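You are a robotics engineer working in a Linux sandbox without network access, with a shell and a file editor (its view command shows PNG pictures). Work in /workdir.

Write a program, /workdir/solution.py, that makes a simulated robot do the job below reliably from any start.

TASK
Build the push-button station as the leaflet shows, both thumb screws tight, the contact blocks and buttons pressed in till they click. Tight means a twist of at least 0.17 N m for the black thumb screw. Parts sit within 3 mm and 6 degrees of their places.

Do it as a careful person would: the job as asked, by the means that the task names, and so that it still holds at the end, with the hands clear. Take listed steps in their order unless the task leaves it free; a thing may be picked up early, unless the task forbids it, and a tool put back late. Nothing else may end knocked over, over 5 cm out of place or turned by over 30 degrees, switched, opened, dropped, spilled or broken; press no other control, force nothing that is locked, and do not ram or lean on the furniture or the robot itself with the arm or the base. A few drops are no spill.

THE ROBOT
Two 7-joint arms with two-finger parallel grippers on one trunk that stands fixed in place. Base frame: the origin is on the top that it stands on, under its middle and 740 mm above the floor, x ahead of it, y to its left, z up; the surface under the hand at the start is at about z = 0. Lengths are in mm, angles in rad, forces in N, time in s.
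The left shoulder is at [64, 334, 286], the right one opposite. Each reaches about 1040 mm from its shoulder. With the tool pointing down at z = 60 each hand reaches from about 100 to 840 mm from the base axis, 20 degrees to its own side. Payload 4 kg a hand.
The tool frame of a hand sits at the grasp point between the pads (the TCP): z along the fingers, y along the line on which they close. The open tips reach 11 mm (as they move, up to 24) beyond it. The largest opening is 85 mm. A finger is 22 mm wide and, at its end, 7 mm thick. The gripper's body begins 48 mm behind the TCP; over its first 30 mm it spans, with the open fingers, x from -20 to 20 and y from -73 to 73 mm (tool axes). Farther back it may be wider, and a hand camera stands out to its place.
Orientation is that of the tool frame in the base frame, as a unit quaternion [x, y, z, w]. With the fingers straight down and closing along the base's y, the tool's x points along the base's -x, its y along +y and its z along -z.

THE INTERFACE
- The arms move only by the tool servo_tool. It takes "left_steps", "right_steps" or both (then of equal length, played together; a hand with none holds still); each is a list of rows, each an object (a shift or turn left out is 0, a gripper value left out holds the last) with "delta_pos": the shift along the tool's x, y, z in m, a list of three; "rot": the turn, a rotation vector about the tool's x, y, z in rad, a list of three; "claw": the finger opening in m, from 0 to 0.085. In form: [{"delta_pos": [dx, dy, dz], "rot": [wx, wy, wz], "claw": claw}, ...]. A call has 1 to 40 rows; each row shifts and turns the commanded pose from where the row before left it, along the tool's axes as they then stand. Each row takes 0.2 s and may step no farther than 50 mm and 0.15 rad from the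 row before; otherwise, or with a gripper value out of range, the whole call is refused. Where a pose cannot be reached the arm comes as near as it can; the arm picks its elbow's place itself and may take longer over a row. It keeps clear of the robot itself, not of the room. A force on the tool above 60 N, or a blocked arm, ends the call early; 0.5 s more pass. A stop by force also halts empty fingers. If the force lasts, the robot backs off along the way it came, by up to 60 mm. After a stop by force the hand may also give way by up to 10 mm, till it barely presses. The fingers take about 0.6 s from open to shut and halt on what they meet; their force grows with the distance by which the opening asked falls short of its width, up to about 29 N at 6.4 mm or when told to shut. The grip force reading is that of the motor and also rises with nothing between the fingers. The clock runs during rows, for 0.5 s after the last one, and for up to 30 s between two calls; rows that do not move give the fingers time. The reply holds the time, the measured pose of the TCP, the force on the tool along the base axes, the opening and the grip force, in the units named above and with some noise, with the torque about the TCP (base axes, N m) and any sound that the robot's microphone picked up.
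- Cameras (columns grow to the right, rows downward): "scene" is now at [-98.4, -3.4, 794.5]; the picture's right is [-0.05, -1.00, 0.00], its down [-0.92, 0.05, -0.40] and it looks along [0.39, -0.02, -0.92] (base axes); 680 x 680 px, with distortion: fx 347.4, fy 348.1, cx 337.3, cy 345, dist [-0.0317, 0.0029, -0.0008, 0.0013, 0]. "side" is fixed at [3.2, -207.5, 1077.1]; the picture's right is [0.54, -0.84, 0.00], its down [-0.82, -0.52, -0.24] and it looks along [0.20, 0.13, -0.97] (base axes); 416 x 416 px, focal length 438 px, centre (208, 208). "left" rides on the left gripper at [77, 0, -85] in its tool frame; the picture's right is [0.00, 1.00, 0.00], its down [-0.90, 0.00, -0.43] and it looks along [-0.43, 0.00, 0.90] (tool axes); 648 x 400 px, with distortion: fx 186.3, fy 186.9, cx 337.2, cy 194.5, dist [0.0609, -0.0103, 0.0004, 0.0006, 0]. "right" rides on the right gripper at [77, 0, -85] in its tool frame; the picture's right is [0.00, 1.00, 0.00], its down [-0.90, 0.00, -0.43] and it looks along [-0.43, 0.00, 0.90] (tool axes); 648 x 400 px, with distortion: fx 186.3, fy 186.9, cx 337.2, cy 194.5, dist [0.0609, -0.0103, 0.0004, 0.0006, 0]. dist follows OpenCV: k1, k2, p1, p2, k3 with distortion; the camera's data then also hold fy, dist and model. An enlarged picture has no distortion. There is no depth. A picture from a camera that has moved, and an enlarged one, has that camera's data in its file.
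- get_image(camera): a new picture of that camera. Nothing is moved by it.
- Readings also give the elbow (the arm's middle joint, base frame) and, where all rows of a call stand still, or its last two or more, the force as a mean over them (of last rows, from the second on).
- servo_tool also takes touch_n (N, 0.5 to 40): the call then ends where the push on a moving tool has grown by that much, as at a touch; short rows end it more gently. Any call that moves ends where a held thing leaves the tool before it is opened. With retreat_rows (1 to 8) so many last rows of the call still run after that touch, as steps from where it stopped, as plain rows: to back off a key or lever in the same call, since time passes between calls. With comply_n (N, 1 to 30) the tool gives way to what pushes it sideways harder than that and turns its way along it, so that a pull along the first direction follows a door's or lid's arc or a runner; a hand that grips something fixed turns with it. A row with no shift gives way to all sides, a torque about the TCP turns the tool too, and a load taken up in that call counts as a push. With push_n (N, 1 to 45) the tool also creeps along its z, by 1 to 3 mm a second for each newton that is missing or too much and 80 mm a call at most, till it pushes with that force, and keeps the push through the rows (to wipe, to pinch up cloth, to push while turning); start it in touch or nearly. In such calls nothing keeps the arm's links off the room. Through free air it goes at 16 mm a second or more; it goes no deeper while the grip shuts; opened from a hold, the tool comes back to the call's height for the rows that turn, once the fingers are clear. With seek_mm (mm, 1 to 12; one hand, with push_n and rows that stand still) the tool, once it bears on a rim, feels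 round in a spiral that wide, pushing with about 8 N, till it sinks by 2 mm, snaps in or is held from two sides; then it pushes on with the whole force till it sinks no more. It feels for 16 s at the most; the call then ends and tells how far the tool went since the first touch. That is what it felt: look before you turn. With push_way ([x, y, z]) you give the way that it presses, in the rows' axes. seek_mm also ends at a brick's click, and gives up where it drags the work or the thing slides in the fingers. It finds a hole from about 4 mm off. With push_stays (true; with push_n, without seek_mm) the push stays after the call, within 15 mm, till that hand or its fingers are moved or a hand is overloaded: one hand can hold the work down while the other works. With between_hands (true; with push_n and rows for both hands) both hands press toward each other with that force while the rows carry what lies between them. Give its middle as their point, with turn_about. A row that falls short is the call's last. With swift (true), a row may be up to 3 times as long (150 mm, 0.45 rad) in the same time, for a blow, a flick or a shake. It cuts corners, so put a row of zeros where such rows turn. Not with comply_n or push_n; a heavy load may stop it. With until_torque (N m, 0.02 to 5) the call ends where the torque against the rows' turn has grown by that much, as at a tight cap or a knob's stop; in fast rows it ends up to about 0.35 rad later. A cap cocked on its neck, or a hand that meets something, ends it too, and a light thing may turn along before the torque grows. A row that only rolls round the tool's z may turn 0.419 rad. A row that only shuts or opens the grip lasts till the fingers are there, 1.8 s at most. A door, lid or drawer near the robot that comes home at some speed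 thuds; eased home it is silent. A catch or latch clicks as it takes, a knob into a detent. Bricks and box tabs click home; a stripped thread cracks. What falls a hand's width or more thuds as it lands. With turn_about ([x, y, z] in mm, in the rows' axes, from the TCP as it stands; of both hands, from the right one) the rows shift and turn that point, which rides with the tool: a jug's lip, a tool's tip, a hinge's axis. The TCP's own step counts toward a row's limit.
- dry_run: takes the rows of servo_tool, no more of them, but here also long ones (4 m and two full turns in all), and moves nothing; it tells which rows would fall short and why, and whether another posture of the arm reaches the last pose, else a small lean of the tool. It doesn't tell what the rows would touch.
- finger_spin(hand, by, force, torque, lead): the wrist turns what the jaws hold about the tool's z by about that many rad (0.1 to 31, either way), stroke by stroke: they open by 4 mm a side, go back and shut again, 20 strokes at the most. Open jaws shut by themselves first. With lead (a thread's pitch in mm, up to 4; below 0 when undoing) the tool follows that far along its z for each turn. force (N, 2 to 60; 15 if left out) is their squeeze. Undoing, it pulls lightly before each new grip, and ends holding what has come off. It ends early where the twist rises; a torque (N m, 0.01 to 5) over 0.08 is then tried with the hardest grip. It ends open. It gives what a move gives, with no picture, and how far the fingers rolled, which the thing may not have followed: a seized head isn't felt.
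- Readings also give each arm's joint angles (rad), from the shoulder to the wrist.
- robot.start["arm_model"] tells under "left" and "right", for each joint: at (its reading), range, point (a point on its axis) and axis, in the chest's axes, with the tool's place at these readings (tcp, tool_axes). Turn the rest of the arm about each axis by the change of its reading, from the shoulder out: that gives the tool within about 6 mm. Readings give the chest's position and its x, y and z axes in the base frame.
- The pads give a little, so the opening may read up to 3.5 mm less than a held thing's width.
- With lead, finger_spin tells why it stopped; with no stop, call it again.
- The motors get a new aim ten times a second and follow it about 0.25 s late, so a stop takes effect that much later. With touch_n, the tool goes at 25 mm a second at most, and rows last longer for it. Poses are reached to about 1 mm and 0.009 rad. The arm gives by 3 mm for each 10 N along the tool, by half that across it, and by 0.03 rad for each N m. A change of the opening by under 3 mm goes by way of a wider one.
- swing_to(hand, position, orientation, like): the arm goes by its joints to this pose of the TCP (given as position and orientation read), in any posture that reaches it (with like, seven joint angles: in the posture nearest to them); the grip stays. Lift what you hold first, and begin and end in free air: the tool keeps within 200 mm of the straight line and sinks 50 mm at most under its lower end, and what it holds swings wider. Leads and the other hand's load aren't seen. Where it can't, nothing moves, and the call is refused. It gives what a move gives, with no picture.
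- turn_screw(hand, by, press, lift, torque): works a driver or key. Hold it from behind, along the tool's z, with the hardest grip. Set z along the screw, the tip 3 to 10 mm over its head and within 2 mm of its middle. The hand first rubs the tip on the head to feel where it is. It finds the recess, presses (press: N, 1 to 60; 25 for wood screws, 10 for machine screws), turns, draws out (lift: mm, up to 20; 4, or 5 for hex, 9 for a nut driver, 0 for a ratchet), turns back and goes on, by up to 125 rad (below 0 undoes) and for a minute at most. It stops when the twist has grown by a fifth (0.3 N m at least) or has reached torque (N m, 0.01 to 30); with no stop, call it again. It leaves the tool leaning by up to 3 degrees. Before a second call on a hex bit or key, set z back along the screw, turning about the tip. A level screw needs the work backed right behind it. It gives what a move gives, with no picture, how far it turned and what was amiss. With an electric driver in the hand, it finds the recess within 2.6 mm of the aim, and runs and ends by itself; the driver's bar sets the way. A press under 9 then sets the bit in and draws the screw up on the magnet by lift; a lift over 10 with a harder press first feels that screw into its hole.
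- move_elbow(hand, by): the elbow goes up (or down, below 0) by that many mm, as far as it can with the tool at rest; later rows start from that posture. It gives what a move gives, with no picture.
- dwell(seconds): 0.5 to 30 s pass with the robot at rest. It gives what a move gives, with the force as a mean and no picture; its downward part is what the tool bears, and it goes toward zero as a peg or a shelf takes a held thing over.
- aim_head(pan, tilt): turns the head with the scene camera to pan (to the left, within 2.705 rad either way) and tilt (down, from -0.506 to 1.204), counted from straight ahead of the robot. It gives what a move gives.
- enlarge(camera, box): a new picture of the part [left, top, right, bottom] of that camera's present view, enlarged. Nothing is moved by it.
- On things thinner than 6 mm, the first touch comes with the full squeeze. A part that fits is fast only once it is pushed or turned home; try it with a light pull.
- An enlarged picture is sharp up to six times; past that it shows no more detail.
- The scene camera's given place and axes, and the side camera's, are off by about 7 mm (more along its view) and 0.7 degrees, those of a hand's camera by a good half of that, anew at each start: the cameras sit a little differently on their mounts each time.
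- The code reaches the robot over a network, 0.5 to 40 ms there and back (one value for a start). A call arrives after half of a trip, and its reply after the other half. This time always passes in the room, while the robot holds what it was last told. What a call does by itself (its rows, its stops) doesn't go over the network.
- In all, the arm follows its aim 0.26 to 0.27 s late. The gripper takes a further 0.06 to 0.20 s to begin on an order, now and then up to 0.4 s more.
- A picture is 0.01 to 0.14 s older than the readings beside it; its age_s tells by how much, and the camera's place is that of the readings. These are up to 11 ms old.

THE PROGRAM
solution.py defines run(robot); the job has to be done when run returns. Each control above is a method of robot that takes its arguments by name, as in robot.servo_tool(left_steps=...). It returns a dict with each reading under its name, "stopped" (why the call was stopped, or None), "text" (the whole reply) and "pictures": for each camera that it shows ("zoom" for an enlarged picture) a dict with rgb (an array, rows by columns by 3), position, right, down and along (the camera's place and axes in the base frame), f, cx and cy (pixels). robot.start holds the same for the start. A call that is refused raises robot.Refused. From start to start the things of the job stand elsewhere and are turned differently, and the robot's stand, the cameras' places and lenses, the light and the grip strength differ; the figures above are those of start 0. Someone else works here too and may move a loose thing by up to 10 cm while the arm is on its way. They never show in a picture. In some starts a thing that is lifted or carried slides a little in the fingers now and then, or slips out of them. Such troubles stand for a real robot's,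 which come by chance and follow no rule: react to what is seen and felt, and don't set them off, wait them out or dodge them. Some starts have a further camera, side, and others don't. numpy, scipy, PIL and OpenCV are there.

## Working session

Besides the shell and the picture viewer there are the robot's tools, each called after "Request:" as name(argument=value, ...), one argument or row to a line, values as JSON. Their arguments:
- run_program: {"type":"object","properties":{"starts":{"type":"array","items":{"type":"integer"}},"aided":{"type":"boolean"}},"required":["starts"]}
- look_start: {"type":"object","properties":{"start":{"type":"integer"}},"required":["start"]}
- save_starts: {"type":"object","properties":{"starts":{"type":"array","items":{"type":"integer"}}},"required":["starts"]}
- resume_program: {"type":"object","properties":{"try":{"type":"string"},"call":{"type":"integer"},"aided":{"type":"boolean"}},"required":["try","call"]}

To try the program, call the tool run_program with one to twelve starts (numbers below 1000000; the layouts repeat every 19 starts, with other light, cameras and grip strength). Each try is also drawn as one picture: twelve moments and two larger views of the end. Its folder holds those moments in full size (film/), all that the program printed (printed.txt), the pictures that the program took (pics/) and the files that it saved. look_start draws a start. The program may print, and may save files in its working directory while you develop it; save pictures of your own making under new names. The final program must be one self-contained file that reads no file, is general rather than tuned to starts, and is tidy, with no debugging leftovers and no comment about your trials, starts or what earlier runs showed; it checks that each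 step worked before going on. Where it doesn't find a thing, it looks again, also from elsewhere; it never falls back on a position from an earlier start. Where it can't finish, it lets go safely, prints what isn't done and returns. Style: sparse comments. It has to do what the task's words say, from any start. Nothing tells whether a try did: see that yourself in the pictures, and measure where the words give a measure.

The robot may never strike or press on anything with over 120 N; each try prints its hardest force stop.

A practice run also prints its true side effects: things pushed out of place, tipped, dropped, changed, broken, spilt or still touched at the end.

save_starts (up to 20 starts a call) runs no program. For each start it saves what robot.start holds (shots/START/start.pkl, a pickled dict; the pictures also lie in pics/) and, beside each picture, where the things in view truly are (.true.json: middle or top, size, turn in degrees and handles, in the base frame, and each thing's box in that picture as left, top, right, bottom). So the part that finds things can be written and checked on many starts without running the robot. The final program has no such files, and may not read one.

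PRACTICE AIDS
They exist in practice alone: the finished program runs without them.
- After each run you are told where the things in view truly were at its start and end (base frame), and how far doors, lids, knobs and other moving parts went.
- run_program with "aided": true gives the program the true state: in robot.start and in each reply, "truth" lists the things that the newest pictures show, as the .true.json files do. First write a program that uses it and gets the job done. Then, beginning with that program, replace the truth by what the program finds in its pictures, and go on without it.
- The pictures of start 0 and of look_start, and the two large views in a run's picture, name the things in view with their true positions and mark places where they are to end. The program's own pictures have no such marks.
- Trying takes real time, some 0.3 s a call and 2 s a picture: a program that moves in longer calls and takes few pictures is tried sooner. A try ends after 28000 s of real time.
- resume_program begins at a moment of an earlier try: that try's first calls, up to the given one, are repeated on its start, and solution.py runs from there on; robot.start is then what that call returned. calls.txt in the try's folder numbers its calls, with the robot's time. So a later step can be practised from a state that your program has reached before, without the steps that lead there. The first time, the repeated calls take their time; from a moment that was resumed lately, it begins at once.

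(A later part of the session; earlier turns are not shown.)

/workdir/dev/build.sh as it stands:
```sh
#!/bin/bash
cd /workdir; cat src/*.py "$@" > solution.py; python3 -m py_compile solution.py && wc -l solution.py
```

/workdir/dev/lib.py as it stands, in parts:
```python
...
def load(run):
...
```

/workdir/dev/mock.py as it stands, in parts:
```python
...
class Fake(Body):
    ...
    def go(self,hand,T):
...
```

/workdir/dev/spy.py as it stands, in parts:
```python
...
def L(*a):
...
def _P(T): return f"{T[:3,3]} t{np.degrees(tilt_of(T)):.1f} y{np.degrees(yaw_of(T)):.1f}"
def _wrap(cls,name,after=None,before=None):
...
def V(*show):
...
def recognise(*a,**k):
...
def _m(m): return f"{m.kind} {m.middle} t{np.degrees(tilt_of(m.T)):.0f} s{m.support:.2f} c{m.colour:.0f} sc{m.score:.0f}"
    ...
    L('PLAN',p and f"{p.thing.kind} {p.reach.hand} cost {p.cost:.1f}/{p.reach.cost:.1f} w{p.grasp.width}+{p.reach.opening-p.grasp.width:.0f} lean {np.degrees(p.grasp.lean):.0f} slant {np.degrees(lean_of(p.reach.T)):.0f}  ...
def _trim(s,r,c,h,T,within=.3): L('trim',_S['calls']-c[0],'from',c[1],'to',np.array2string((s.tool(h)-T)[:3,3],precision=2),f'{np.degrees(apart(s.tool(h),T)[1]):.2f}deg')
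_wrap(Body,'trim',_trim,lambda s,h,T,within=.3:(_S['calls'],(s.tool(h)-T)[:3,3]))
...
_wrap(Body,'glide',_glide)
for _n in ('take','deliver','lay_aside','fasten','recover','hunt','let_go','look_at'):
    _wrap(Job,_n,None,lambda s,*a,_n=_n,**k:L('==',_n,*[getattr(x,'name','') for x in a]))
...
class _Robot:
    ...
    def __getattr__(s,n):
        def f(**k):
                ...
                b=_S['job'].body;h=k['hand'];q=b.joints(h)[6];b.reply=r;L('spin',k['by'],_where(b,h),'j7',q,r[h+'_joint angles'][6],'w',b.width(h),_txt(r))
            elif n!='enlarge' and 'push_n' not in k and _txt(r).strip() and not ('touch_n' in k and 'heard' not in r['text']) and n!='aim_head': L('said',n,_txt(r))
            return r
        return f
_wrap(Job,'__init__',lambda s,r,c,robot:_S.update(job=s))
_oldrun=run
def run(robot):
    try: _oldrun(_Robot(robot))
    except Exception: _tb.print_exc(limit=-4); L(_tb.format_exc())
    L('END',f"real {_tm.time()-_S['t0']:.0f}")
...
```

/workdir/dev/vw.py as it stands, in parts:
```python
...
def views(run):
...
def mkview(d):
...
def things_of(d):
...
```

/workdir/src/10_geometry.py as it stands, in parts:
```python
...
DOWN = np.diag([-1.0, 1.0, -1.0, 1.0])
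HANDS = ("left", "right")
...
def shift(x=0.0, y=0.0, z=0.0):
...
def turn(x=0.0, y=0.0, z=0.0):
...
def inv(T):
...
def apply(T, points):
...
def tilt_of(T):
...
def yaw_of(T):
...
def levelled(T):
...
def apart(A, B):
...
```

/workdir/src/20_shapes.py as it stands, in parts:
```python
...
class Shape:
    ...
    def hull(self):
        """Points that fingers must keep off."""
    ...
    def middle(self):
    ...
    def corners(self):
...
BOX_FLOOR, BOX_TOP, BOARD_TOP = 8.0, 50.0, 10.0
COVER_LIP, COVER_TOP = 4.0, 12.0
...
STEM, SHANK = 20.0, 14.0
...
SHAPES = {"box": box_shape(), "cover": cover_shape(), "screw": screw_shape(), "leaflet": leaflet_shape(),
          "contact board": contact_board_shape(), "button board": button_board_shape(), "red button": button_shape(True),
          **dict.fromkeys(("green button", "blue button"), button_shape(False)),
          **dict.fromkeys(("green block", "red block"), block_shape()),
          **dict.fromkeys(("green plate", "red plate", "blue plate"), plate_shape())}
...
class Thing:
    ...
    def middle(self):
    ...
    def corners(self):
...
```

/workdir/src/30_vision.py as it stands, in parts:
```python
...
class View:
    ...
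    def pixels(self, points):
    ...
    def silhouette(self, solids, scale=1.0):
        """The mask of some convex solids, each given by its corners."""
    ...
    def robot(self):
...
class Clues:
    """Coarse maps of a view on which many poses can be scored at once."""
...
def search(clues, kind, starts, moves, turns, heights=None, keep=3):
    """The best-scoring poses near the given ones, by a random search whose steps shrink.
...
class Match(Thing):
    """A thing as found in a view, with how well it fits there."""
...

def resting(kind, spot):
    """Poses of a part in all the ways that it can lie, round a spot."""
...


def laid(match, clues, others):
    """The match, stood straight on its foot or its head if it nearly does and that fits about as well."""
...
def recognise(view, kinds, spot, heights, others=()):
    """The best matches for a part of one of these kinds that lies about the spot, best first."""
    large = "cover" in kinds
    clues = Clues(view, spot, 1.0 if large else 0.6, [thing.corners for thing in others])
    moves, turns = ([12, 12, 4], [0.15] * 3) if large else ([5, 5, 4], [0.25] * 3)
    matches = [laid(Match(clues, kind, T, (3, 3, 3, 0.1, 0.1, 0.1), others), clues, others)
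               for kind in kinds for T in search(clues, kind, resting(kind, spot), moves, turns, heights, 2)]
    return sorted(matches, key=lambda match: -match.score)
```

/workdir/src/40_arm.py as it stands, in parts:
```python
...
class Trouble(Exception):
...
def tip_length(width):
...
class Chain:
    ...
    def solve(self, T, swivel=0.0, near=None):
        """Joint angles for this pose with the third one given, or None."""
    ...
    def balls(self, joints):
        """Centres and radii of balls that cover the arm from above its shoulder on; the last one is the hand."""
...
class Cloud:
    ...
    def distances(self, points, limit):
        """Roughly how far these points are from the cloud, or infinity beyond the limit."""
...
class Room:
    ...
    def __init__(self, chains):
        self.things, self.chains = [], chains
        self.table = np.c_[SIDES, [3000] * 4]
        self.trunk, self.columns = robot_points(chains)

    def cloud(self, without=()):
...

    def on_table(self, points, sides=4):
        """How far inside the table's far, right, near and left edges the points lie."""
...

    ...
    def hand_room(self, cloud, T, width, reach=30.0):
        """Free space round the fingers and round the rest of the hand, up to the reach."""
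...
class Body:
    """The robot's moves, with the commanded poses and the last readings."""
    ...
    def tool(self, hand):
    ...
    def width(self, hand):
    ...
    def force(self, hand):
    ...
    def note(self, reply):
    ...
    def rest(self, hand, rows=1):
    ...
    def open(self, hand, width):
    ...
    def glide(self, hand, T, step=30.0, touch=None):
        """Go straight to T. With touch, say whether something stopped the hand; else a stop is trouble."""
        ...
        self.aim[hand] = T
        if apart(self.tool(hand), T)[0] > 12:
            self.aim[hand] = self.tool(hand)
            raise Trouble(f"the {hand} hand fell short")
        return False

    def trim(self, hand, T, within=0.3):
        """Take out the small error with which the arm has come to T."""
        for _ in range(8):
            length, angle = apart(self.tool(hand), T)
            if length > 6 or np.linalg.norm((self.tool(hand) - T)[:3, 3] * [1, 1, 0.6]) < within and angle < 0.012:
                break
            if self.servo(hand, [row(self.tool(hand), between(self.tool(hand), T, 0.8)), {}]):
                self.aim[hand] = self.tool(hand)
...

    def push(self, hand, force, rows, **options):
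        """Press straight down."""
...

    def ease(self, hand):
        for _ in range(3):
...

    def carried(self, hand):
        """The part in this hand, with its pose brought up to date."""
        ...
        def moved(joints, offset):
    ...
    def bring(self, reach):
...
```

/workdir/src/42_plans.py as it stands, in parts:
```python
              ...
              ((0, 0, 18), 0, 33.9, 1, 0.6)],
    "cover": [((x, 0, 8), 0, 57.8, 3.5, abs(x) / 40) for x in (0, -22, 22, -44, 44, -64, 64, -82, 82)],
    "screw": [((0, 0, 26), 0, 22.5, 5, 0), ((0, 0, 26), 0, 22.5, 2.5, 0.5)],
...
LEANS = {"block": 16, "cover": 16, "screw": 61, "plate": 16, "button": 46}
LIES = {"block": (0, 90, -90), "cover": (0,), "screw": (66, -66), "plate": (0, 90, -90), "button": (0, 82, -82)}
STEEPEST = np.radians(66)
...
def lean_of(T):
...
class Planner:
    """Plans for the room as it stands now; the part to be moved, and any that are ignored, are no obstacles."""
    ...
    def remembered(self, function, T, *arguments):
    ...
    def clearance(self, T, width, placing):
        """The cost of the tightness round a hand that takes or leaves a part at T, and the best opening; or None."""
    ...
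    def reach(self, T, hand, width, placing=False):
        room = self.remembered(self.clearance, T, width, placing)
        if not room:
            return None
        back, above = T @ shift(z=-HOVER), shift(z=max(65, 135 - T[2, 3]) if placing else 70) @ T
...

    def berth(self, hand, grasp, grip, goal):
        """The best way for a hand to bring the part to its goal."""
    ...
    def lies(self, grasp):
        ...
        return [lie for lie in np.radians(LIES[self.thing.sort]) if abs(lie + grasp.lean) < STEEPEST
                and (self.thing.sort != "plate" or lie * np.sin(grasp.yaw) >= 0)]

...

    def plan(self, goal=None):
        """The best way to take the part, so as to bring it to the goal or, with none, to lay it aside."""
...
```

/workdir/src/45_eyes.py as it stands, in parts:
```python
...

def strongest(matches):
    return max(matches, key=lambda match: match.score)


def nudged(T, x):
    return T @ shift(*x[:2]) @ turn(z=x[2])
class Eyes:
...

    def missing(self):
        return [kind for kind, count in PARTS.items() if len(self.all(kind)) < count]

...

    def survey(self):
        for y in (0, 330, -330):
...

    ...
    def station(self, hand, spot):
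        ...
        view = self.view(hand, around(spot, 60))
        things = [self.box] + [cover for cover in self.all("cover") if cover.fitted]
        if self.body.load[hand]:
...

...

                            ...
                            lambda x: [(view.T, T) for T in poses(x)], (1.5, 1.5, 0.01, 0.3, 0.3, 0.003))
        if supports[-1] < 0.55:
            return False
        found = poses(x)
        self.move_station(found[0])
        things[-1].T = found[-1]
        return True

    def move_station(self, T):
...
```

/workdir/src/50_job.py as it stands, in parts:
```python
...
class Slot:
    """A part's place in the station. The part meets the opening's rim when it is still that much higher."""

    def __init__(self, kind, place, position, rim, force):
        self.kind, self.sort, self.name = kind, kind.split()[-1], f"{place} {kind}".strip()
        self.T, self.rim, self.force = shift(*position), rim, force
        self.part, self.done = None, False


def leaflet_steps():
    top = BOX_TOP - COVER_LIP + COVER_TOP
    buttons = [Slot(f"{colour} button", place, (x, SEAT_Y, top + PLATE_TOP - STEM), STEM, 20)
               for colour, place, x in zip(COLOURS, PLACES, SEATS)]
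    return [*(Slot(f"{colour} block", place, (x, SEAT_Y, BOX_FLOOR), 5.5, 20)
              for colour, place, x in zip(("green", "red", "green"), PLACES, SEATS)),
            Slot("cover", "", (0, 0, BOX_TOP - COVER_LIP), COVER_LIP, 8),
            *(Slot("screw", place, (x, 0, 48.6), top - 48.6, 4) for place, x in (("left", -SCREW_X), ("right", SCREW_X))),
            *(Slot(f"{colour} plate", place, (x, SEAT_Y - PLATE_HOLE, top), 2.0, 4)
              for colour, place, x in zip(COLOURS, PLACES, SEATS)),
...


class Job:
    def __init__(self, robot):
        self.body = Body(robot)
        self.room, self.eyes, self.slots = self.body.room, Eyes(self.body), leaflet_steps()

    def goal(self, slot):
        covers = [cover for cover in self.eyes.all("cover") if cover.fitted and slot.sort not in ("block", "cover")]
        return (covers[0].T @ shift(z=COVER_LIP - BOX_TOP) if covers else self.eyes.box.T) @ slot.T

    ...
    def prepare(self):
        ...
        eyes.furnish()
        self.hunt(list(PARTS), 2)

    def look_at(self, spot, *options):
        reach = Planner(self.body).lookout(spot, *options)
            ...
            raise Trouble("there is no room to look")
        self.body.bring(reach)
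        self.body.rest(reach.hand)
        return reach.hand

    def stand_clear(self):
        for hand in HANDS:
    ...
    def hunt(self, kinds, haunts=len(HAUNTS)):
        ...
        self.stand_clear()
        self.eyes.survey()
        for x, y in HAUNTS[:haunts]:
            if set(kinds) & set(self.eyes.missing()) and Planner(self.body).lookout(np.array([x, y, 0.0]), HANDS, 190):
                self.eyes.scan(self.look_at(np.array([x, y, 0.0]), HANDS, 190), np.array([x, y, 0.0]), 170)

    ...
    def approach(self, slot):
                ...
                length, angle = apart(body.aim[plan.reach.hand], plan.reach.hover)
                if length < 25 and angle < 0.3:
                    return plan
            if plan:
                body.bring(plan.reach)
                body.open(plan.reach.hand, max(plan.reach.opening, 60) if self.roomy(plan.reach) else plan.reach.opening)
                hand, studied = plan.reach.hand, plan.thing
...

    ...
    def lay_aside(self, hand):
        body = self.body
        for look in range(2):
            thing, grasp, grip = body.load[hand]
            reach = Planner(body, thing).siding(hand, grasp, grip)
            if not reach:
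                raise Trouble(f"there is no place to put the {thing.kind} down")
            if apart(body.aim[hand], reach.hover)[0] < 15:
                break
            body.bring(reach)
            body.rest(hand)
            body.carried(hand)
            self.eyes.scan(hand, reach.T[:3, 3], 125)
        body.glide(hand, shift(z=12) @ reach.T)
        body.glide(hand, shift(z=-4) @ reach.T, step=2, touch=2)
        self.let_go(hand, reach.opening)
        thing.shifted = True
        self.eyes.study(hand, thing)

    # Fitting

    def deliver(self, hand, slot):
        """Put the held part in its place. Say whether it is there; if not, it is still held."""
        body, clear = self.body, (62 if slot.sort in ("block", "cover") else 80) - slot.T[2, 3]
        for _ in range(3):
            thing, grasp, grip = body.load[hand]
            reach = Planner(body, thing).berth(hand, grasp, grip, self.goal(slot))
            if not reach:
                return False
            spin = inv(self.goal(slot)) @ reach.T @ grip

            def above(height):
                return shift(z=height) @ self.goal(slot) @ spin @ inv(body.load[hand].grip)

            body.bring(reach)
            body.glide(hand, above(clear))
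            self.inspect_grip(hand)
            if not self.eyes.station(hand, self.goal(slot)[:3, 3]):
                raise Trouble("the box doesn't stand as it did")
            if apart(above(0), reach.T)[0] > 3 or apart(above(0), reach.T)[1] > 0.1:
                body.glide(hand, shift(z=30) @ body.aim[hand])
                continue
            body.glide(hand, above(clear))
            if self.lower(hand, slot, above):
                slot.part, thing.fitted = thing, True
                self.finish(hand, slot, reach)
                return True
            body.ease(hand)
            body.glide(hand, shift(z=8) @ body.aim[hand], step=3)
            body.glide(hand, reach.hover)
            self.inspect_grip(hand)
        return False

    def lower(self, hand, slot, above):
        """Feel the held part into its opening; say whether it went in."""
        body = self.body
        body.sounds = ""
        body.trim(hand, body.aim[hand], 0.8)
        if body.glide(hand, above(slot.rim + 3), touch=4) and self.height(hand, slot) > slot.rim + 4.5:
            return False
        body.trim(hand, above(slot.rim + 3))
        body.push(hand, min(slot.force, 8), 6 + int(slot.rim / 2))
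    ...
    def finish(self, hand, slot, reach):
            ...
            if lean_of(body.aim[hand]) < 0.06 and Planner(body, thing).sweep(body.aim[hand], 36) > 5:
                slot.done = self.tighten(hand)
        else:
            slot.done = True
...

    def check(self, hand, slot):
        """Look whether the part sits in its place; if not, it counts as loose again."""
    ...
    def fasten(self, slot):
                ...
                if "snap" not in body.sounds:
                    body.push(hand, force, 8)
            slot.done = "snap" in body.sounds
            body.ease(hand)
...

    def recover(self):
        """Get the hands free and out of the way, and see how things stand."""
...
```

Request:
resume_program(
  try="017_start2",
  call=299,
)

```text
start 2: the program ran to its end; ended at 492 s after 29 calls; force stops 0; side effects: none; picture: runs/019_start2/film.png
truly, at the start (base frame, mm): station box middle [250.0, -20.0, 25.0], turned -26.0 degrees; station cover middle [394.0, 335.0, 17.0], turned -83.0 degrees; green legend plate middle [266.0, -260.0, 22.0], turned -90.0 degrees; red legend plate middle [266.0, -328.0, 22.0], turned -90.0 degrees; blue legend plate middle [266.0, -192.0, 22.0], turned -90.0 degrees; green contact block middle [429.0, 83.0, 17.0], turned 42.0 degrees; red contact block middle [243.0, 315.0, 27.0], turned 68.0 degrees; green contact block middle [165.0, 133.0, 17.0], turned 129.0 degrees; black thumb screw middle [177.0, 359.0, 16.0], turned -29.0 degrees; black thumb screw middle [270.0, 193.0, 26.0], turned 54.0 degrees; green push button middle [416.0, -344.0, 27.0], turned 141.0 degrees; red push button middle [434.0, -103.0, 25.0], turned -16.0 degrees; blue push button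 middle [207.0, -399.0, 17.0], turned -176.0 degrees; button station leaflet middle [605.0, -119.0, 133.0], turned -87.0 degrees; button board middle [319.0, -260.0, 16.0], turned -90.0 degrees; contact board middle [316.0, 284.0, 13.0], turned -89.0 degrees
truly, at the end (base frame, mm): station box middle [249.0, -20.0, 25.0], turned -26.0 degrees; station cover middle [250.0, -20.0, 53.0], turned -26.0 degrees; green legend plate middle [266.0, -260.0, 22.0], turned -90.0 degrees; red legend plate middle [266.0, -328.0, 22.0], turned -90.0 degrees; blue legend plate middle [266.0, -192.0, 22.0], turned -90.0 degrees; green contact block middle [204.0, -3.0, 25.0], turned 154.0 degrees; red contact block middle [247.0, -24.0, 25.0], turned 154.0 degrees; green contact block middle [291.0, -45.0, 25.0], turned 154.0 degrees; black thumb screw middle [177.0, 359.0, 16.0], turned -29.0 degrees; black thumb screw middle [171.0, 18.0, 63.0], turned -80.0 degrees; green push button middle [416.0, -344.0, 27.0], turned 141.0 degrees; red push button middle [434.0, -103.0, 25.0], turned -16.0 degrees; blue push button middle [207.0, -399.0, 17.0], turned -176.0 degrees; contact board middle [316.0, 284.0, 13.0], turned -89.0 degrees
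9: the arm would meet the robot's body; short by 4.0 mm and 0.0 rad; no clear posture reaches the last pose from here; it does with the tool turned by [0.14, 0.227, 0.0] rad about the base axes) {'stopped': None, 'right hand would fall short': "row 9, 10 (row 9: the arm would meet the robot's body; short by 4.0 mm and 0.0 rad; no clear posture reaches the last pose from here; it does with the tool turned by [0.14, 0.227, 0.0] rad about the base axes)"}
right hand would fall short: row 1 (row 1: the arm would meet the robot's body; short by 9.0 mm and 0.0 rad; no clear posture reaches the last pose from here; it does with the tool turned by [0.14, 0.227, 0.0] rad about the base axes)
every row is in reach {'stopped': None, 'every row is in reach': ''}
0 -35.9375 radius 149.94188588054408 (np.float64(38.23698597034801), np.float64(0.39301300048828125)) (array([1.4, 1.3, 0. , 0.4, 0. , 1.4, 1.8]), np.float64(30.435147807666254)) right hand would fall short: row 3 (row 3: the arm would meet the robot's body; short by 4.0 mm and 0.0 rad; no clear posture reaches the last pose from here; it does with the tool turned by [0.192, 0
1.57 -60 radius 174.0043858805441 (np.float64(38.23698597034801), np.float64(56.05208969116211)) None right hand would fall short: row 2, 3 (row 2: joint 7 at its end (1 is at the shoulder); short by 7.0 mm and 0.297 rad; another posture of the arm reaches the last pose)
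-1.57 -9.6875 radius 123.69188588054409 (np.float64(38.23698597034801), np.float64(11.983489990234375)) (array([1.4, 1.2, 0. , 0.6, 0. , 1.4, 0.2]), np.float64(4.29947427619544)) right hand would fall short: row 3 (row 3: the arm would meet the robot's body; short by 3.0 mm and 0.0 rad; no clear posture reaches the last pose from here; it does with the tool turned by [0.192, 0
3.1 3.4375 radius 110.56688588054409 (np.float64(38.23698597034801), np.float64(0.0)) (array([ 1.4,  1.2,  0. ,  0.6,  0. ,  1.3, -1.5]), np.float64(-8.725659032490618)) right hand would fall short: row 3 (row 3: the arm would meet the robot's body; short by 3.0 mm and 0.0 rad; no clear posture reaches the last pose from here; it does with the tool turned by [0.192, 0
time: 490.9 / right hand out of reach, approached as far as the arm can: row 2 (row 2: the arm would meet the robot's body; short by 11.0 mm and 0.0 rad) / right joints allow a turn about the tool's z of: [4.538, 0.0] [179.4, 358.0, 54.0]
time: 491.9 / right joints allow a turn about the tool's z of: [4.538, 0.0] [179.4, 358.2, 54.3]
```

```bash
cd /workdir; head -8 runs/019_start2/printed.txt | cut -c1-250; cat > dev/t2.py <<'EOF'
exec(open('/workdir/dev/vw.py').read().split("if __name__")[0])
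D=views('017_start2');d=D['views'][82]
class R: pass
r=R();r.start=D['start'];b=Body(r)
T=d['base'];print(T,d['joints'])
col=Cloud(b.room.columns['left']);tr=Cloud(b.room.trunk)
for dz in (0,20,31,42):
    G=T@shift(z=dz);q=b.chains['right'].solve(G,near=d['joints']['right'])
    c,rad=b.chains['right'].balls(tuple(q));o,orad=b.chains['left'].balls(tuple(d['joints']['left']))
    print(dz,G[:3,3],b.room.hand_room(col,G,44,80),'col',(col.distances(c,200)-rad)[10:],'trunk',(tr.distances(c,300)-rad).min(),'other',(np.linalg.norm(c[:,None]-o,axis=2)-rad[:,None]-orad).min())
EOF
python3 dev/t2.py; cat dev/mock.py
```

```text
[[ -0.9   0.5  -0.1 183.5]
 [  0.5   0.9   0.1 355.2]
 [  0.1   0.   -1.   82.1]
 [  0.    0.    0.    1. ]] [ 1.3  1.1 -0.   0.7 -0.1  1.3  1.3] 44.6
right hand would fall short: row 9, 10 (row 9: the arm would meet the robot's body; short by 4.0 mm and 0.0 rad; no clear posture reaches the last pose from here; it does with the tool turned by [0.14, 0.227, 0.0] rad about the base axes) {'stopped':
right hand would fall short: row 1 (row 1: the arm would meet the robot's body; short by 9.0 mm and 0.0 rad; no clear posture reaches the last pose from here; it does with the tool turned by [0.14, 0.227, 0.0] rad about the base axes)
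every row is in reach {'stopped': None, 'every row is in reach': ''}
0 -35.9375 radius 149.94188588054408 (np.float64(38.23698597034801), np.float64(0.39301300048828125)) (array([1.4, 1.3, 0. , 0.4, 0. , 1.4, 1.8]), np.float64(30.435147807666254)) right hand would fall short: row 3 (row 3: the arm would meet the robot
[[ -0.86   0.5   -0.11 184.8 ]
 [  0.5    0.87   0.07 356.  ]
 [  0.13   0.    -0.99  86.9 ]
 [  0.     0.     0.     1.  ]] {'left': array([-0.48, -0.3 ,  0.01,  1.29,  0.01,  1.31, -0.01]), 'right': array([ 1.32,  1.12, -0.04,  0.69, -0.09,  1.29,  1.3 ])}
0 [184.8 356.   86.9] (np.float64(49.32658386230469), np.float64(15.495697021484375)) col [129.62 102.31  81.31  68.88  66.97  46.03  39.84  17.84 -31.86] trunk 123.25063487328973 other 78.74517065736387
20 [182.55 357.31  67.07] (np.float64(43.90419463300178), np.float64(15.495697021484375)) col [120.39  92.09  70.23  57.6   56.6   43.76  37.58  15.72 -28.05] trunk 121.55737516646491 other 74.51313723158833
31 [181.31 358.03  56.16] (np.float64(32.997811186490324), np.float64(15.495697021484375)) col [114.99  86.41  64.43  52.18  52.4   42.57  36.46  14.55 -29.02] trunk 120.46139920190086 other 72.98513760058094
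42 [180.07 358.75  45.26] (np.float64(22.091427739978865), np.float64(15.4967041015625)) col [109.97  81.19  59.23  47.53  48.9   41.41  35.36  13.48 -30.02] trunk 119.28452077634654 other 72.0093333198237
exec(open('/workdir/dev/lib.py').read())
import types,json
def layout(s):
    st=pickle.load(open(f'shots/{s}/start.pkl','rb'));seen={}
    for k in [q for q in os.listdir('shots') if int(q)%19==s%19]:
        for f in glob.glob(f'shots/{k}/pics/*.true.json'):
            for t in json.load(open(f))['things']: seen[(t['name'],round(t['centre'][0]/8),round(t['centre'][1]/8))]=t
        if int(k)!=s: continue
    out=[]
    for t in true_things(seen.values()):
        if any(u.kind==t.kind and np.linalg.norm(u.true_centre-t.true_centre)<15 for u in out): continue
        if t.true_tilt>2 and t.sort!='leaflet':
            a=np.radians(t.true_tilt);T=levelled(t.T)
            R=turn(y=a) if t.sort=='block' or t.sort=='cover' else turn(x=a)
            T=shift(*t.true_centre)@turn(z=yaw_of(t.T))@R@shift(*-t.shape.middle)
            u=Thing(t.kind,T);u.true_centre=t.true_centre;u.T[2,3]-=min(0,u.corners[:,2].min());t=u
        out.append(t)
    return st,out
class Fake(Body):
    def swing(self,hand,joints,T=None,splits=3):
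        self.reply[f'{hand}_joint angles']=joints;T=self.chains[hand].forward(joints)[2];self.aim[hand]=T;self.n+=1
        self.reply[f'{hand}_position']=T[:3,3];self.reply[f'{hand}_orientation']=Rotation.from_matrix(T[:3,:3]).as_quat()
    def go(self,hand,T):
        q=self.chains[hand].solve(T,near=self.joints(hand));assert q is not None;self.swing(hand,q)
def play(s,things=None,only=None):
    st,th=layout(s);th=things(th) if things else th
    robot=types.SimpleNamespace(start=st);b=Fake(robot);b.n=0;b.room.things=th
    b.room.table=np.c_[SIDES,[max(t.corners[:,0].max() for t in th)+45,max(575,max(-t.corners[:,1].min() for t in th)+120),80,700]]
    for h in HANDS: b.swing(h,b.parked(h))
    box=[t for t in th if t.kind=='box'][0];txt=f'{s}:';t0=time.time()
    for slot in leaflet_steps():
        goal=box.T@slot.T
        for k in range(6):
            parts=[t for t in th if t.kind==slot.kind and t.loose]
            if not parts: txt+=f' [{slot.kind} absent]';break
            if only and slot.kind not in only: parts[0].T=goal;parts[0].fitted=True;break
            t1=time.time();plan=plan_for(b,parts,goal)
            if not plan: txt+=f' [{slot.kind} NO PLAN {parts[0].middle.round()}]';parts[0].T=goal;parts[0].fitted=True;break
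            h=plan.reach.hand;t=plan.thing;g=plan.grasp
            P=Planner(b,t);r=P.berth(h,g,inv(g.T),goal) if plan.direct else P.siding(h,g,inv(g.T))
            if plan.cost>3 or not plan.direct or time.time()-t1>6:
                txt+=f' [{t.kind} {h[0]} c{plan.cost:.1f}={plan.reach.cost:.1f}+{r.cost:.1f} w{g.width:.0f}+{plan.reach.opening-g.width:.0f} lean{np.degrees(lean_of(plan.reach.T)):.0f}/{np.degrees(lean_of(r.T)):.0f} {"" if plan.direct else "ASIDE %.0f"%np.degrees(tilt_of(r.T@inv(g.T)))} {time.time()-t1:.0f}s]'
            try:
                b.bring(plan.reach);b.reply[f'{h}_width']=g.width;b.go(h,shift(z=70)@plan.reach.T);t.held=True;b.load[h]=Load(t,g,inv(g.T))
                b.bring(r);b.go(h,r.T@shift(z=-HOVER))
            except Trouble as e: txt+=f' [{t.kind} {e}]';b.swing(h,r.joints)
            b.load[h]=None;t.held=False;t.T=Thing(t.kind,r.T@inv(g.T)).T
            t.shifted=True
            if plan.direct: t.fitted=True;break
        else: txt+=f' [{slot.kind} LOOP]'
    print(txt,f'swings {b.n} {time.time()-t0:.0f}s',flush=True)
if __name__=='__main__' and sys.argv[1:2]==['all']:
    for s in map(int,sys.argv[2:]): play(s)
```

```bash
cd /workdir; cp -r src src_bak1; python3 - <<'EOF'
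import re
def sub(f,a,b,n=1):
    s=open(f).read(); assert s.count(a)>=1,(f,a); open(f,'w').write(s.replace(a,b,n))
A='src/40_arm.py';P='src/42_plans.py';E='src/45_eyes.py';V='src/30_vision.py';J='src/50_job.py'
sub(A,'''        self.things, self.chains = [], chains
''','''        self.things, self.chains, self.barred = [], chains, []
''')
sub(A,'''    def on_table(self, points, sides=4):''','''    def bars(self, hand, T):
        """Whether the robot has said that this hand can't get to a pose like T."""
        return any(hand == who and (apart(T, barred) < np.array([15, 0.2])).all() for who, barred in self.barred)

    def on_table(self, points, sides=4):''')
sub(A,'''        if apart(self.tool(hand), T)[0] > 12:
            self.aim[hand] = self.tool(hand)
            raise Trouble(f"the {hand} hand fell short")
        return False
''','''        if apart(self.tool(hand), T)[0] > (3 if "out of reach" in self.reply["text"] else 12):
            self.aim[hand] = self.tool(hand)
            self.room.barred.append((hand, T))
            raise Trouble(f"the {hand} hand fell short")
        return False

    def can_reach(self, reach):
        """Ask the robot whether the hand can close in from where it is, and rise again."""
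        way = [self.aim[reach.hand], reach.hover, reach.T @ shift(z=1.5), shift(z=50) @ reach.T]
        if "fall short" in self.robot.dry_run(**{f"{reach.hand}_steps": list(map(row, way, way[1:]))})["text"]:
            self.room.barred.append((reach.hand, reach.T))
        return not self.room.bars(reach.hand, reach.T)
''')
sub(A,'''        for _ in range(8):
            length, angle = apart(self.tool(hand), T)
            if length > 6 or np.linalg.norm((self.tool(hand) - T)[:3, 3] * [1, 1, 0.6]) < within and angle < 0.012:
                break
''','''        for leeway in (1, 1, 1, 1, 1.2, 1.3, 1.4, 1.5, 1.7, 2, 2.3, 2.6):
            length, angle = apart(self.tool(hand), T)
            if length > 6:
                self.aim[hand] = self.tool(hand)
                raise Trouble(f"the {hand} hand isn't where it should be")
            if np.linalg.norm((self.tool(hand) - T)[:3, 3] * [1, 1, 0.6]) < leeway * within and angle < leeway * 0.012:
                break
''')
sub(A,'''    def ease(self, hand):''','''    def press(self, hand, force, rows=8):
        """Push till the force is there or something snaps."""
        for _ in range(4):
            self.push(hand, force, rows)
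            if self.force(hand)[2] > 0.5 * force or "snap" in self.sounds:
                break

    def ease(self, hand):''')
sub(P,'''        room = self.remembered(self.clearance, T, width, placing)
        if not room:
            return None''','''        room = self.remembered(self.clearance, T, width, placing)
        if not room or self.room.bars(hand, T):
            return None''')
sub(P,'''LIES = {"block": (0, 90, -90), "cover": (0,), "screw": (66, -66), "plate": (0, 90, -90), "button": (0, 82, -82)}''',
'''LIES = {"block": (0, 90, -90, 180, -180), "cover": (0,), "screw": (66, -66, 180, -180), "plate": (0, 90, -90, 180, -180),
        "button": (0, 82, -82, 180, -180)}''')
sub(P,'''and (self.thing.sort != "plate" or lie * np.sin(grasp.yaw) >= 0)]''','''and (self.thing.sort != "plate" or np.sin(lie) * np.sin(grasp.yaw) > -0.5)]''')
sub(P,'''((x, 0, 8), 0, 57.8, 3.5, abs(x) / 40)''','''((x, 0, 8), 0, 57.8, 2.8, abs(x) / 40)''')
sub(V,'''    large = "cover" in kinds
    clues = Clues(view, spot, 1.0 if large else 0.6, [thing.corners for thing in others])
    moves, turns = ([12, 12, 4], [0.15] * 3) if large else ([5, 5, 4], [0.25] * 3)
    matches = [laid(Match(clues, kind, T, (3, 3, 3, 0.1, 0.1, 0.1), others), clues, others)
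               for kind in kinds for T in search(clues, kind, resting(kind, spot), moves, turns, heights, 2)]
    return sorted(matches, key=lambda match: -match.score)
''','''    def fitted(kind, T):
        return laid(Match(clues, kind, T, (3, 3, 3, 0.1, 0.1, 0.1), others), clues, others)

    large = "cover" in kinds
    column, line = np.clip(view.pixels(spot), 0, view.size - 1).astype(int)
    beside = [thing.corners for thing in others if not view.silhouette([thing.corners])[line, column]]
    clues = Clues(view, spot, 1.0 if large else 0.6, beside)
    moves, turns = ([12, 12, 4], [0.15] * 3) if large else ([5, 5, 4], [0.25] * 3)
    matches = [fitted(kind, T) for kind in kinds for T in search(clues, kind, resting(kind, spot), moves, turns, heights, 2)]
    best = strongest(matches)
    if best.shape.symmetry == 1:
        matches += [fitted(best.kind, best.T @ turn(z=np.pi) @ shift(y=y)) for y in ((0, 3, -10) if large else (0,))]
        if strongest(matches).support < 0.85:
            starts = [strongest(matches).T @ turn(z=yaw) for yaw in (0, np.pi)]
            matches += [fitted(best.kind, T) for start in starts for T in search(clues, best.kind, [start], [5, 5, 4], [0.1] * 3, heights, 2)]
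    return sorted(matches, key=lambda match: -match.score)
''')
sub(E,'''def strongest(matches):
    return max(matches, key=lambda match: match.score)


''','')
sub(V,'''def resting(kind, spot):''','''def strongest(matches):
    return max(matches, key=lambda match: match.score)


def resting(kind, spot):''')
sub(E,'''    def survey(self):''','''    def search_station(self, name, kind):
        """Look for a part that has fallen into the box or onto it."""
        found = []
        for x, y in product(np.linspace(-80, 80, 3 if kind == "cover" else 7), (0,)):
            spot = apply(self.box.T, [x, y, 65 if self.fitted("cover") or kind == "cover" else 30])
            view = self.view(name, around(spot, 130 if kind == "cover" else 60), wide=True)
            lowest = BOX_TOP - 12 if self.fitted("cover") else BOX_FLOOR
            found += [match for match in recognise(view, [kind], spot, (lowest, 76), self.near(spot, 110))
                      if match.support > 0.6 and match.score > 300 and not match.miscoloured
                      and all(np.linalg.norm(match.middle - twin.middle) > 15 for twin in self.all(match.sort))]
        if found:
            self.room.things.append(strongest(found))

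    def survey(self):''')
sub(E,'''    def missing(self):''','''    def fitted(self, kind):
        return [thing for thing in self.all(kind) if thing.fitted]

    def missing(self):''')
sub(E,'''[self.box] + [cover for cover in self.all("cover") if cover.fitted]''','''[self.box] + self.fitted("cover")''')
sub(E,'''        if supports[-1] < 0.55:
            return False
        found = poses(x)
        self.move_station(found[0])
        things[-1].T = found[-1]
        return True
''','''        if supports[-1] < 0.6:
            return False
        found = poses(x)
        self.move_station(found[0])
        things[-1].T = found[-1]
        return True

    def find_station(self):
        """Find the box again with the head's camera after it has been moved."""
        view = self.view("scene", around(self.box.middle, 240))
        starts = [shift(x, y) @ self.box.T @ turn(z=yaw)
                  for x, y, yaw in product(range(-120, 121, 15), range(-120, 121, 15), np.linspace(-0.8, 0.8, 17))]
        rough = search(Clues(view, self.box.middle, 1.8), "box", starts, [8, 8, 0], [0, 0, 0.08], keep=3)
        view = self.view("scene", around(apply(rough[0], self.box.shape.middle), 160))
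        clues, options = Clues(view, self.box.middle, 1.2), []
        for T in rough:
            riders = [Thing(thing.kind, T @ inv(self.box.T) @ thing.T) for thing in self.room.things if thing.fitted]
            options.append(Match(clues, "box", T, ON_TABLE, riders))
        if strongest(options).support > 0.5:
            self.move_station(strongest(options).T)
''')

s=open(J).read()
s=s.replace('''self.part, self.done = None, False
''','''self.part, self.done, self.tries = None, False, 0
''')
s=s.replace('''        covers = [cover for cover in self.eyes.all("cover") if cover.fitted and slot.sort not in ("block", "cover")]
''','''        covers = [] if slot.sort in ("block", "cover") else self.eyes.fitted("cover")
''')
s=s.replace('''        self.hunt(list(PARTS), 2)
''','''        self.hunt(list(PARTS), 2)
        self.ready = True
''').replace('''self.room, self.eyes, self.slots = self.body.room, Eyes(self.body), leaflet_steps()
''','''self.room, self.eyes, self.slots = self.body.room, Eyes(self.body), leaflet_steps()
        self.ready = False
''')
s=s.replace('''        self.eyes.survey()
        for x, y''','''        self.eyes.survey()
        for kind in set(kinds) & set(self.eyes.missing()) if self.ready else ():
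            self.eyes.search_station(self.look_at(apply(self.eyes.box.T, [0, 0, BOX_TOP]), HANDS, 130), kind)
        for x, y''')
s=s.replace('''        for _ in range(8):
            if not self.eyes.loose(slot.kind):''','''        for _ in range(14):
            if not self.eyes.loose(slot.kind):''')
s=s.replace('''                if length < 25 and angle < 0.3:
                    return plan
''','''                if length < 25 and angle < 0.3:
                    if body.can_reach(plan.reach):
                        return plan
                    continue
''')
s=s.replace('''        for look in range(2):
            thing, grasp, grip = body.load[hand]
            reach = Planner(body, thing).siding(hand, grasp, grip)
            if not reach:
                raise Trouble(f"there is no place to put the {thing.kind} down")
            if apart(body.aim[hand], reach.hover)[0] < 15:
                break
            body.bring(reach)
            body.rest(hand)
            body.carried(hand)
            self.eyes.scan(hand, reach.T[:3, 3], 125)
        body.glide(hand, shift(z=12) @ reach.T)
        body.glide(hand, shift(z=-4) @ reach.T, step=2, touch=2)
        self.let_go(hand, reach.opening)
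        thing.shifted = True
        self.eyes.study(hand, thing)
''','''        for _ in range(6):
            thing, grasp, grip = body.load[hand]
            reach = Planner(body, thing).siding(hand, grasp, grip)
            if not reach:
                break
            body.bring(reach)
            body.rest(hand)
            body.carried(hand)
            self.eyes.scan(hand, reach.T[:3, 3], 125)
            if Planner(body, thing).vacant(reach, grasp, grip) and body.can_reach(reach):
                body.glide(hand, shift(z=15) @ reach.T)
                body.glide(hand, shift(z=-6) @ reach.T, step=2, touch=2)
                self.let_go(hand, reach.opening)
                thing.shifted = True
                return self.eyes.study(hand, thing)
        raise Trouble(f"there is no place to put the {thing.kind} down")
''')
a=s.index('    def deliver(');b=s.index('    def check(')
s=s[:a]+'''    def deliver(self, hand, slot):
        """Put the held part in its place. Say whether it is there; if not, it is still held."""
        body, clear = self.body, (62 if slot.sort in ("block", "cover") else 80) - slot.T[2, 3]
        for _ in range(5):
            thing, grasp, grip = body.load[hand]
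            planner, goal = Planner(body, thing), self.goal(slot)
            reach = planner.berth(hand, grasp, grip, goal) or planner.berth(hand, grasp, grip, goal := shift(z=1.5) @ goal)
            if not reach:
                return False
            spin = inv(goal) @ reach.T @ grip

            def above(height):
                return shift(z=height) @ self.goal(slot) @ spin @ inv(body.load[hand].grip)

            body.bring(reach)
            if not body.can_reach(reach):
                continue
            body.glide(hand, above(clear))
            self.inspect_grip(hand)
            if not self.eyes.station(hand, self.goal(slot)[:3, 3]):
                raise Trouble("the box doesn't stand as it did")
            if apart(above(0), reach.T)[0] > 3.5 or apart(above(0), reach.T)[1] > 0.1:
                body.glide(hand, shift(z=30) @ body.aim[hand])
                continue
            body.glide(hand, above(clear))
            if self.lower(hand, slot, above):
                slot.part, thing.fitted = thing, True
                self.finish(hand, slot, reach)
                return True
            body.ease(hand)
            body.glide(hand, shift(z=8) @ body.aim[hand], step=3)
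            body.glide(hand, reach.hover)
            self.inspect_grip(hand)
        return False

    def lower(self, hand, slot, above):
        """Feel the held part into its opening; say whether it went in."""
        def entered():
            return "snap" in body.sounds or self.height(hand, slot) < slot.entry

        body = self.body
        body.sounds = ""
        body.trim(hand, body.aim[hand], 0.8)
        if body.glide(hand, above(slot.rim + 3), touch=4) and self.height(hand, slot) > slot.rim + 4.5:
            return False
        body.trim(hand, above(slot.rim + 3))
        body.press(hand, min(slot.force, 8), 7 + int(slot.rim / 2))
        if not entered() and slot.sort == "block":
            body.push(hand, 15, 5)
        if not entered():
            body.push(hand, max(slot.force, 8), 10, seek_mm=3)
        if not self.holds(hand):
            raise Trouble(f"the {slot.kind} has left the fingers")
        return entered()

    def finish(self, hand, slot, reach):
        """With the part in its place and still held: fasten it if this grasp will do, let go, and look."""
        body, thing = self.body, slot.part
        if slot.sort in ("block", "button"):
            if "snap" not in body.sounds:
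                body.press(hand, slot.force)
            slot.done = "snap" in body.sounds
        elif slot.sort == "screw":
            if lean_of(body.aim[hand]) < 0.06 and Planner(body, thing).sweep(body.aim[hand], 36) > 5:
                body.load[hand], thing.held, thing.T = None, False, self.goal(slot)
                self.tighten(hand, slot)
        else:
            slot.done = True
        if body.load[hand]:
            self.let_go(hand, reach.opening)
        else:
            self.back_off(hand)
        self.check(hand, slot)

    def tighten(self, hand, slot):
        """Turn the screw till the twist is reached twice over, setting the hand back on its axis between the goes."""
        body, turned, stops = self.body, 0, 0
        while turned < 75 and stops < 8 and not slot.done:
            stopped = body.note(body.robot.finger_spin(hand=hand, by=12.0, force=20.0, torque=TWIST, lead=PITCH))
            body.aim[hand], rolled = body.tool(hand), body.reply["fingers rolled"]
            slot.done = stops > 0 and rolled < 0.5 and "torque asked" in (stopped or "")
            turned, stops = turned + rolled, stops + bool(stopped or rolled < 1)
            tips = max(21 - turned * PITCH / (2 * np.pi), 17.5)
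            T = levelled(body.tool(hand) @ DOWN) @ DOWN
            T[:3, 3] = apply(self.goal(slot), [0, 0, tips + tip_length(22.5)])
            body.glide(hand, T, step=2)
            body.trim(hand, T, 0.5)

'''+s[b:]
s=s.replace('''        body.bring(reach)
        body.open(hand, 40 if screw else 0)
''','''        body.bring(reach)
        if not body.can_reach(reach):
            return
        body.open(hand, 40 if screw else 0)
''').replace('''            slot.done = self.tighten(hand)
''','''            self.tighten(hand, slot)
''').replace('''                    body.push(hand, force, 8)
            slot.done''','''                    body.press(hand, force)
            slot.done''')
s=s.replace('''    """A part's place in the station. The part meets the opening's rim when it is still that much higher."""

    def __init__(self, kind, place, position, rim, force):
        self.kind, self.sort, self.name = kind, kind.split()[-1], f"{place} {kind}".strip()
        self.T, self.rim, self.force = shift(*position), rim, force
''','''    """A part's place in the station. Above it, the part meets its opening at the height rim and is in it below entry."""

    def __init__(self, kind, place, position, rim, entry, force):
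        self.kind, self.sort, self.name = kind, kind.split()[-1], f"{place} {kind}".strip()
        self.T, self.rim, self.entry, self.force = shift(*position), rim, entry, force
''').replace("- STEM), STEM, 20)","- STEM), STEM, 12, 20)").replace("BOX_FLOOR), 5.5, 20)","BOX_FLOOR), 5.5, 4, 20)").replace("COVER_LIP), COVER_LIP, 8)","COVER_LIP), COVER_LIP, 1.5, 8)").replace("top - 48.6, 4)","top - 48.6, 4, 4)").replace("top), 2.0, 4)","top), 2.0, 1.2, 4)")
a=s.index('    def recover(')
s=s[:a]+'''    # Putting things right

    def free_hands(self):
        body = self.body
        for hand in HANDS:
            body.rest(hand)
            body.ease(hand)
            body.aim[hand], load = body.tool(hand), body.load[hand]
            if load and load.thing.fitted:
                self.let_go(hand, body.width(hand) + 6)
            elif load and self.holds(hand):
                body.glide(hand, shift(z=max(0, 135 - body.aim[hand][2, 3])) @ body.aim[hand], step=10)
                self.lay_aside(hand)
            else:
                if load:
                    self.room.things.remove(load.thing)
                    body.load[hand] = None
                if body.aim[hand][2, 3] < 120:
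                    self.back_off(hand)

    def review(self):
        """See that the box stands where it did, and that the parts which only lie in their places are still there."""
        for again in (False, True):
            if again:
                self.stand_clear()
                self.eyes.find_station()
            spot = apply(self.eyes.box.T, [0, 0, BOX_TOP])
            hand = self.look_at(spot, HANDS, 110)
            if self.eyes.station(hand, spot):
                break
        held = {slot.kind.replace("button", "plate").replace("screw", "cover")
                for slot in self.slots if slot.part and slot.sort in ("button", "screw")}
        for slot in self.slots:
            if slot.part and (not slot.done or slot.sort in ("cover", "plate") and slot.kind not in held):
                self.check(hand, slot)

    def recover(self):
        self.free_hands()
        if self.ready:
            self.hunt([])
            self.review()

    def put_down(self):
        """As a last resort, lower what is held till it rests on something, and let go."""
        for hand in HANDS:
            if self.holds(hand):
                self.body.glide(hand, shift(z=-self.body.carried(hand).corners[:, 2].min() - 3) @ self.body.aim[hand], touch=2)
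                self.let_go(hand, self.body.width(hand) + 10)

    def attempt(self, step, *arguments):
        try:
            step(*arguments)
        except Exception as trouble:
            print(f"Trouble: {trouble}")
            return False
        return True

    def advance(self, slot):
        if not self.ready:
            return self.prepare()
        if slot.part:
            return self.fasten(slot)
        plan = self.approach(slot)
        self.take(plan)
        if not (plan.direct and self.deliver(plan.reach.hand, slot)):
            self.lay_aside(plan.reach.hand)

    def undone(self):
        return [slot for slot in self.slots if not slot.done]

    def work(self):
        while self.undone() and self.undone()[0].tries < 14:
            slot = self.undone()[0]
            slot.tries += 1
            if not self.attempt(self.advance, slot) and not self.attempt(self.recover):
                self.attempt(self.put_down)
                self.attempt(self.recover)
        self.attempt(self.put_down)
        self.attempt(self.stand_clear)


def run(robot):
    job = Job(robot)
    job.work()
    print("Not done: " + ", ".join(slot.name for slot in job.undone()) if job.undone() else "The station is built.")
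'''
open(J,'w').write(s)

S='dev/spy.py'
sub(S,"for _n in ('take','deliver','lay_aside','fasten','recover','hunt','let_go','look_at'):","for _n in ('take','deliver','lay_aside','fasten','recover','hunt','review','put_down'):")
sub(S,"_wrap(Job,'__init__',",'''import io as _io
_G=globals()
class _Pk(_pk.Pickler):
    def persistent_id(s,o):
        if isinstance(o,Shape): return ('shape',[k for k in SHAPES if SHAPES[k] is o][0])
        if isinstance(o,_Robot): return ('robot',0)
        if isinstance(o,type) and _G.get(o.__name__) is o and o.__module__==Job.__module__: return ('cls',o.__name__)
class _Un(_pk.Unpickler):
    def persistent_load(s,p): return SHAPES[p[1]] if p[0]=='shape' else _S['robot'] if p[0]=='robot' else _G[p[1]]
def _dump(s,slot):
    s.body.reply={k:v for k,v in s.body.reply.items() if k!='pictures'}
    try:
        with open(f"state_{_S['calls']}.pkl",'wb') as f: _Pk(f).dump(s)
    except Exception as e: L('dump failed',e)
    L('== begin',slot.name,'try',slot.tries)
_wrap(Job,'advance',None,_dump)
def _attempt(self,step,*a):
    try: step(*a)
    except Exception as e:
        print(f"{_S['calls']} {[getattr(x,'name','') for x in a]} {step.__name__}: {e!r}"[:200])
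        if not isinstance(e,Trouble): L('EXCEPTION',_tb.format_exc())
        return False
    return True
Job.attempt=_attempt
_wrap(Body,'can_reach',lambda s,r,c,re:r or L('BARRED',re.hand,_P(re.T)))
_wrap(Eyes,'search_station',lambda s,r,c,n,k:L('search_station',k,f'v{len(_views)-1}',[_m(t) for t in s.loose(k) if isinstance(t,Match)]))
_wrap(Eyes,'find_station',lambda s,r,c:L('find_station',V(('box',s.box.T)),_P(s.box.T)))
_wrap(Job,'__init__',''')
sub(S,'''    try: _oldrun(_Robot(robot))
''','''    _S['robot']=_Robot(robot)
    try:
        if 'RESUME' in _G:
            job=_S['job']=_Un(open(RESUME,'rb')).load()
            for s in job.slots: s.tries=0
            job.work();print('undone',[s.name for s in job.undone()])
        else: _oldrun(_S['robot'])
''')
sub(S,'''            elif n!='enlarge' and''','''            elif n=='dry_run':
                if 'short' in r['text']: L('dry',r['text'][:250])
            elif n!='enlarge' and''')
sub(S,"def _trim(s,r,c,h,T,within=.3): L('trim',","def _trim(s,r,c,h,T,within=.3): (within<.6) and L('trim',")
sub(P,'''    def plan(self, goal=None):''','''    def vacant(self, reach, grasp, grip):
        """Whether the place at which a part was to be laid aside is still free."""
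        points = apply(reach.T @ grip, self.thing.shape.hull[::5])
        others = self.cloud.points[self.cloud.points[:, 2] > points[:, 2].min() + 2]
        return self.clearance(reach.T, grasp.width, True) and cKDTree(others).query(points)[0].min() > 8

    def plan(self, goal=None):''')
EOF
dev/build.sh dev/spy.py; python3 dev/mock.py all 2 9; python3 - <<'EOF'
exec(open('/workdir/dev/vw.py').read().split("if __name__")[0])
D=views('017_start6')
for n in (63,69,74,82,90):
    d=D['views'][n];v=mkview(d);th=things_of(d);spot=apply(d['show'][0][1],SHAPES['cover'].middle)
    oth=[t for t in th if t.sort not in('board','leaflet','cover') and np.linalg.norm(t.middle-spot)<t.shape.radius+160]
    t=time.time();ms=recognise(v,['cover'],spot,(0,76),oth)
    print(n,[f"{m.middle.round()} t{np.degrees(tilt_of(m.T)):.0f} y{np.degrees(yaw_of(m.T)):.0f} s{m.support:.2f} {m.score:.0f}" for m in ms[:3]],f'{time.time()-t:.1f}')
EOF
```

```text
2242 solution.py
2: swings 61 18s
9: [green block l c5.8=0.1+0.6 w34+14 lean30/60 ASIDE 0 2s] [blue button l c12.5=1.4+0.5 w30+6 lean45/53 ASIDE 82 2s] [blue button l c4.8=0.7+0.0 w30+22 lean60/22  1s] swings 71 21s
63 ['[420. 107.  19.] t14 y94 s0.70 8793', '[421. 107.  18.] t13 y92 s0.69 8678', '[421. 107.  18.] t13 y93 s0.69 8592'] 0.9
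69 ['[422. 107.  17.] t12 y93 s0.75 7853', '[422. 107.  16.] t10 y93 s0.73 7476', '[420. 112.  21.] t4 y93 s0.53 5428'] 0.7
74 ['[421. 107.  17.] t13 y93 s0.74 8074', '[421. 112.  21.] t15 y93 s0.58 5932', '[421. 107.  19.] t14 y-87 s0.53 4620'] 0.7
82 ['[312. -11.  53.] t5 y-92 s0.74 8855', '[312. -11.  53.] t1 y-92 s0.73 8687', '[312. -11.  53.] t1 y-92 s0.74 8658'] 0.7
90 ['[315.   9.  53.] t1 y90 s0.51 2532', '[314.  19.  54.] t6 y90 s0.39 2172', '[314.   9.  53.] t5 y-90 s0.48 1986'] 0.7
```

```bash
cd /workdir; python3 dev/vw.py 017_start6 59r 74r 82r 82 -s 0.9
```

```text
(no output)
```

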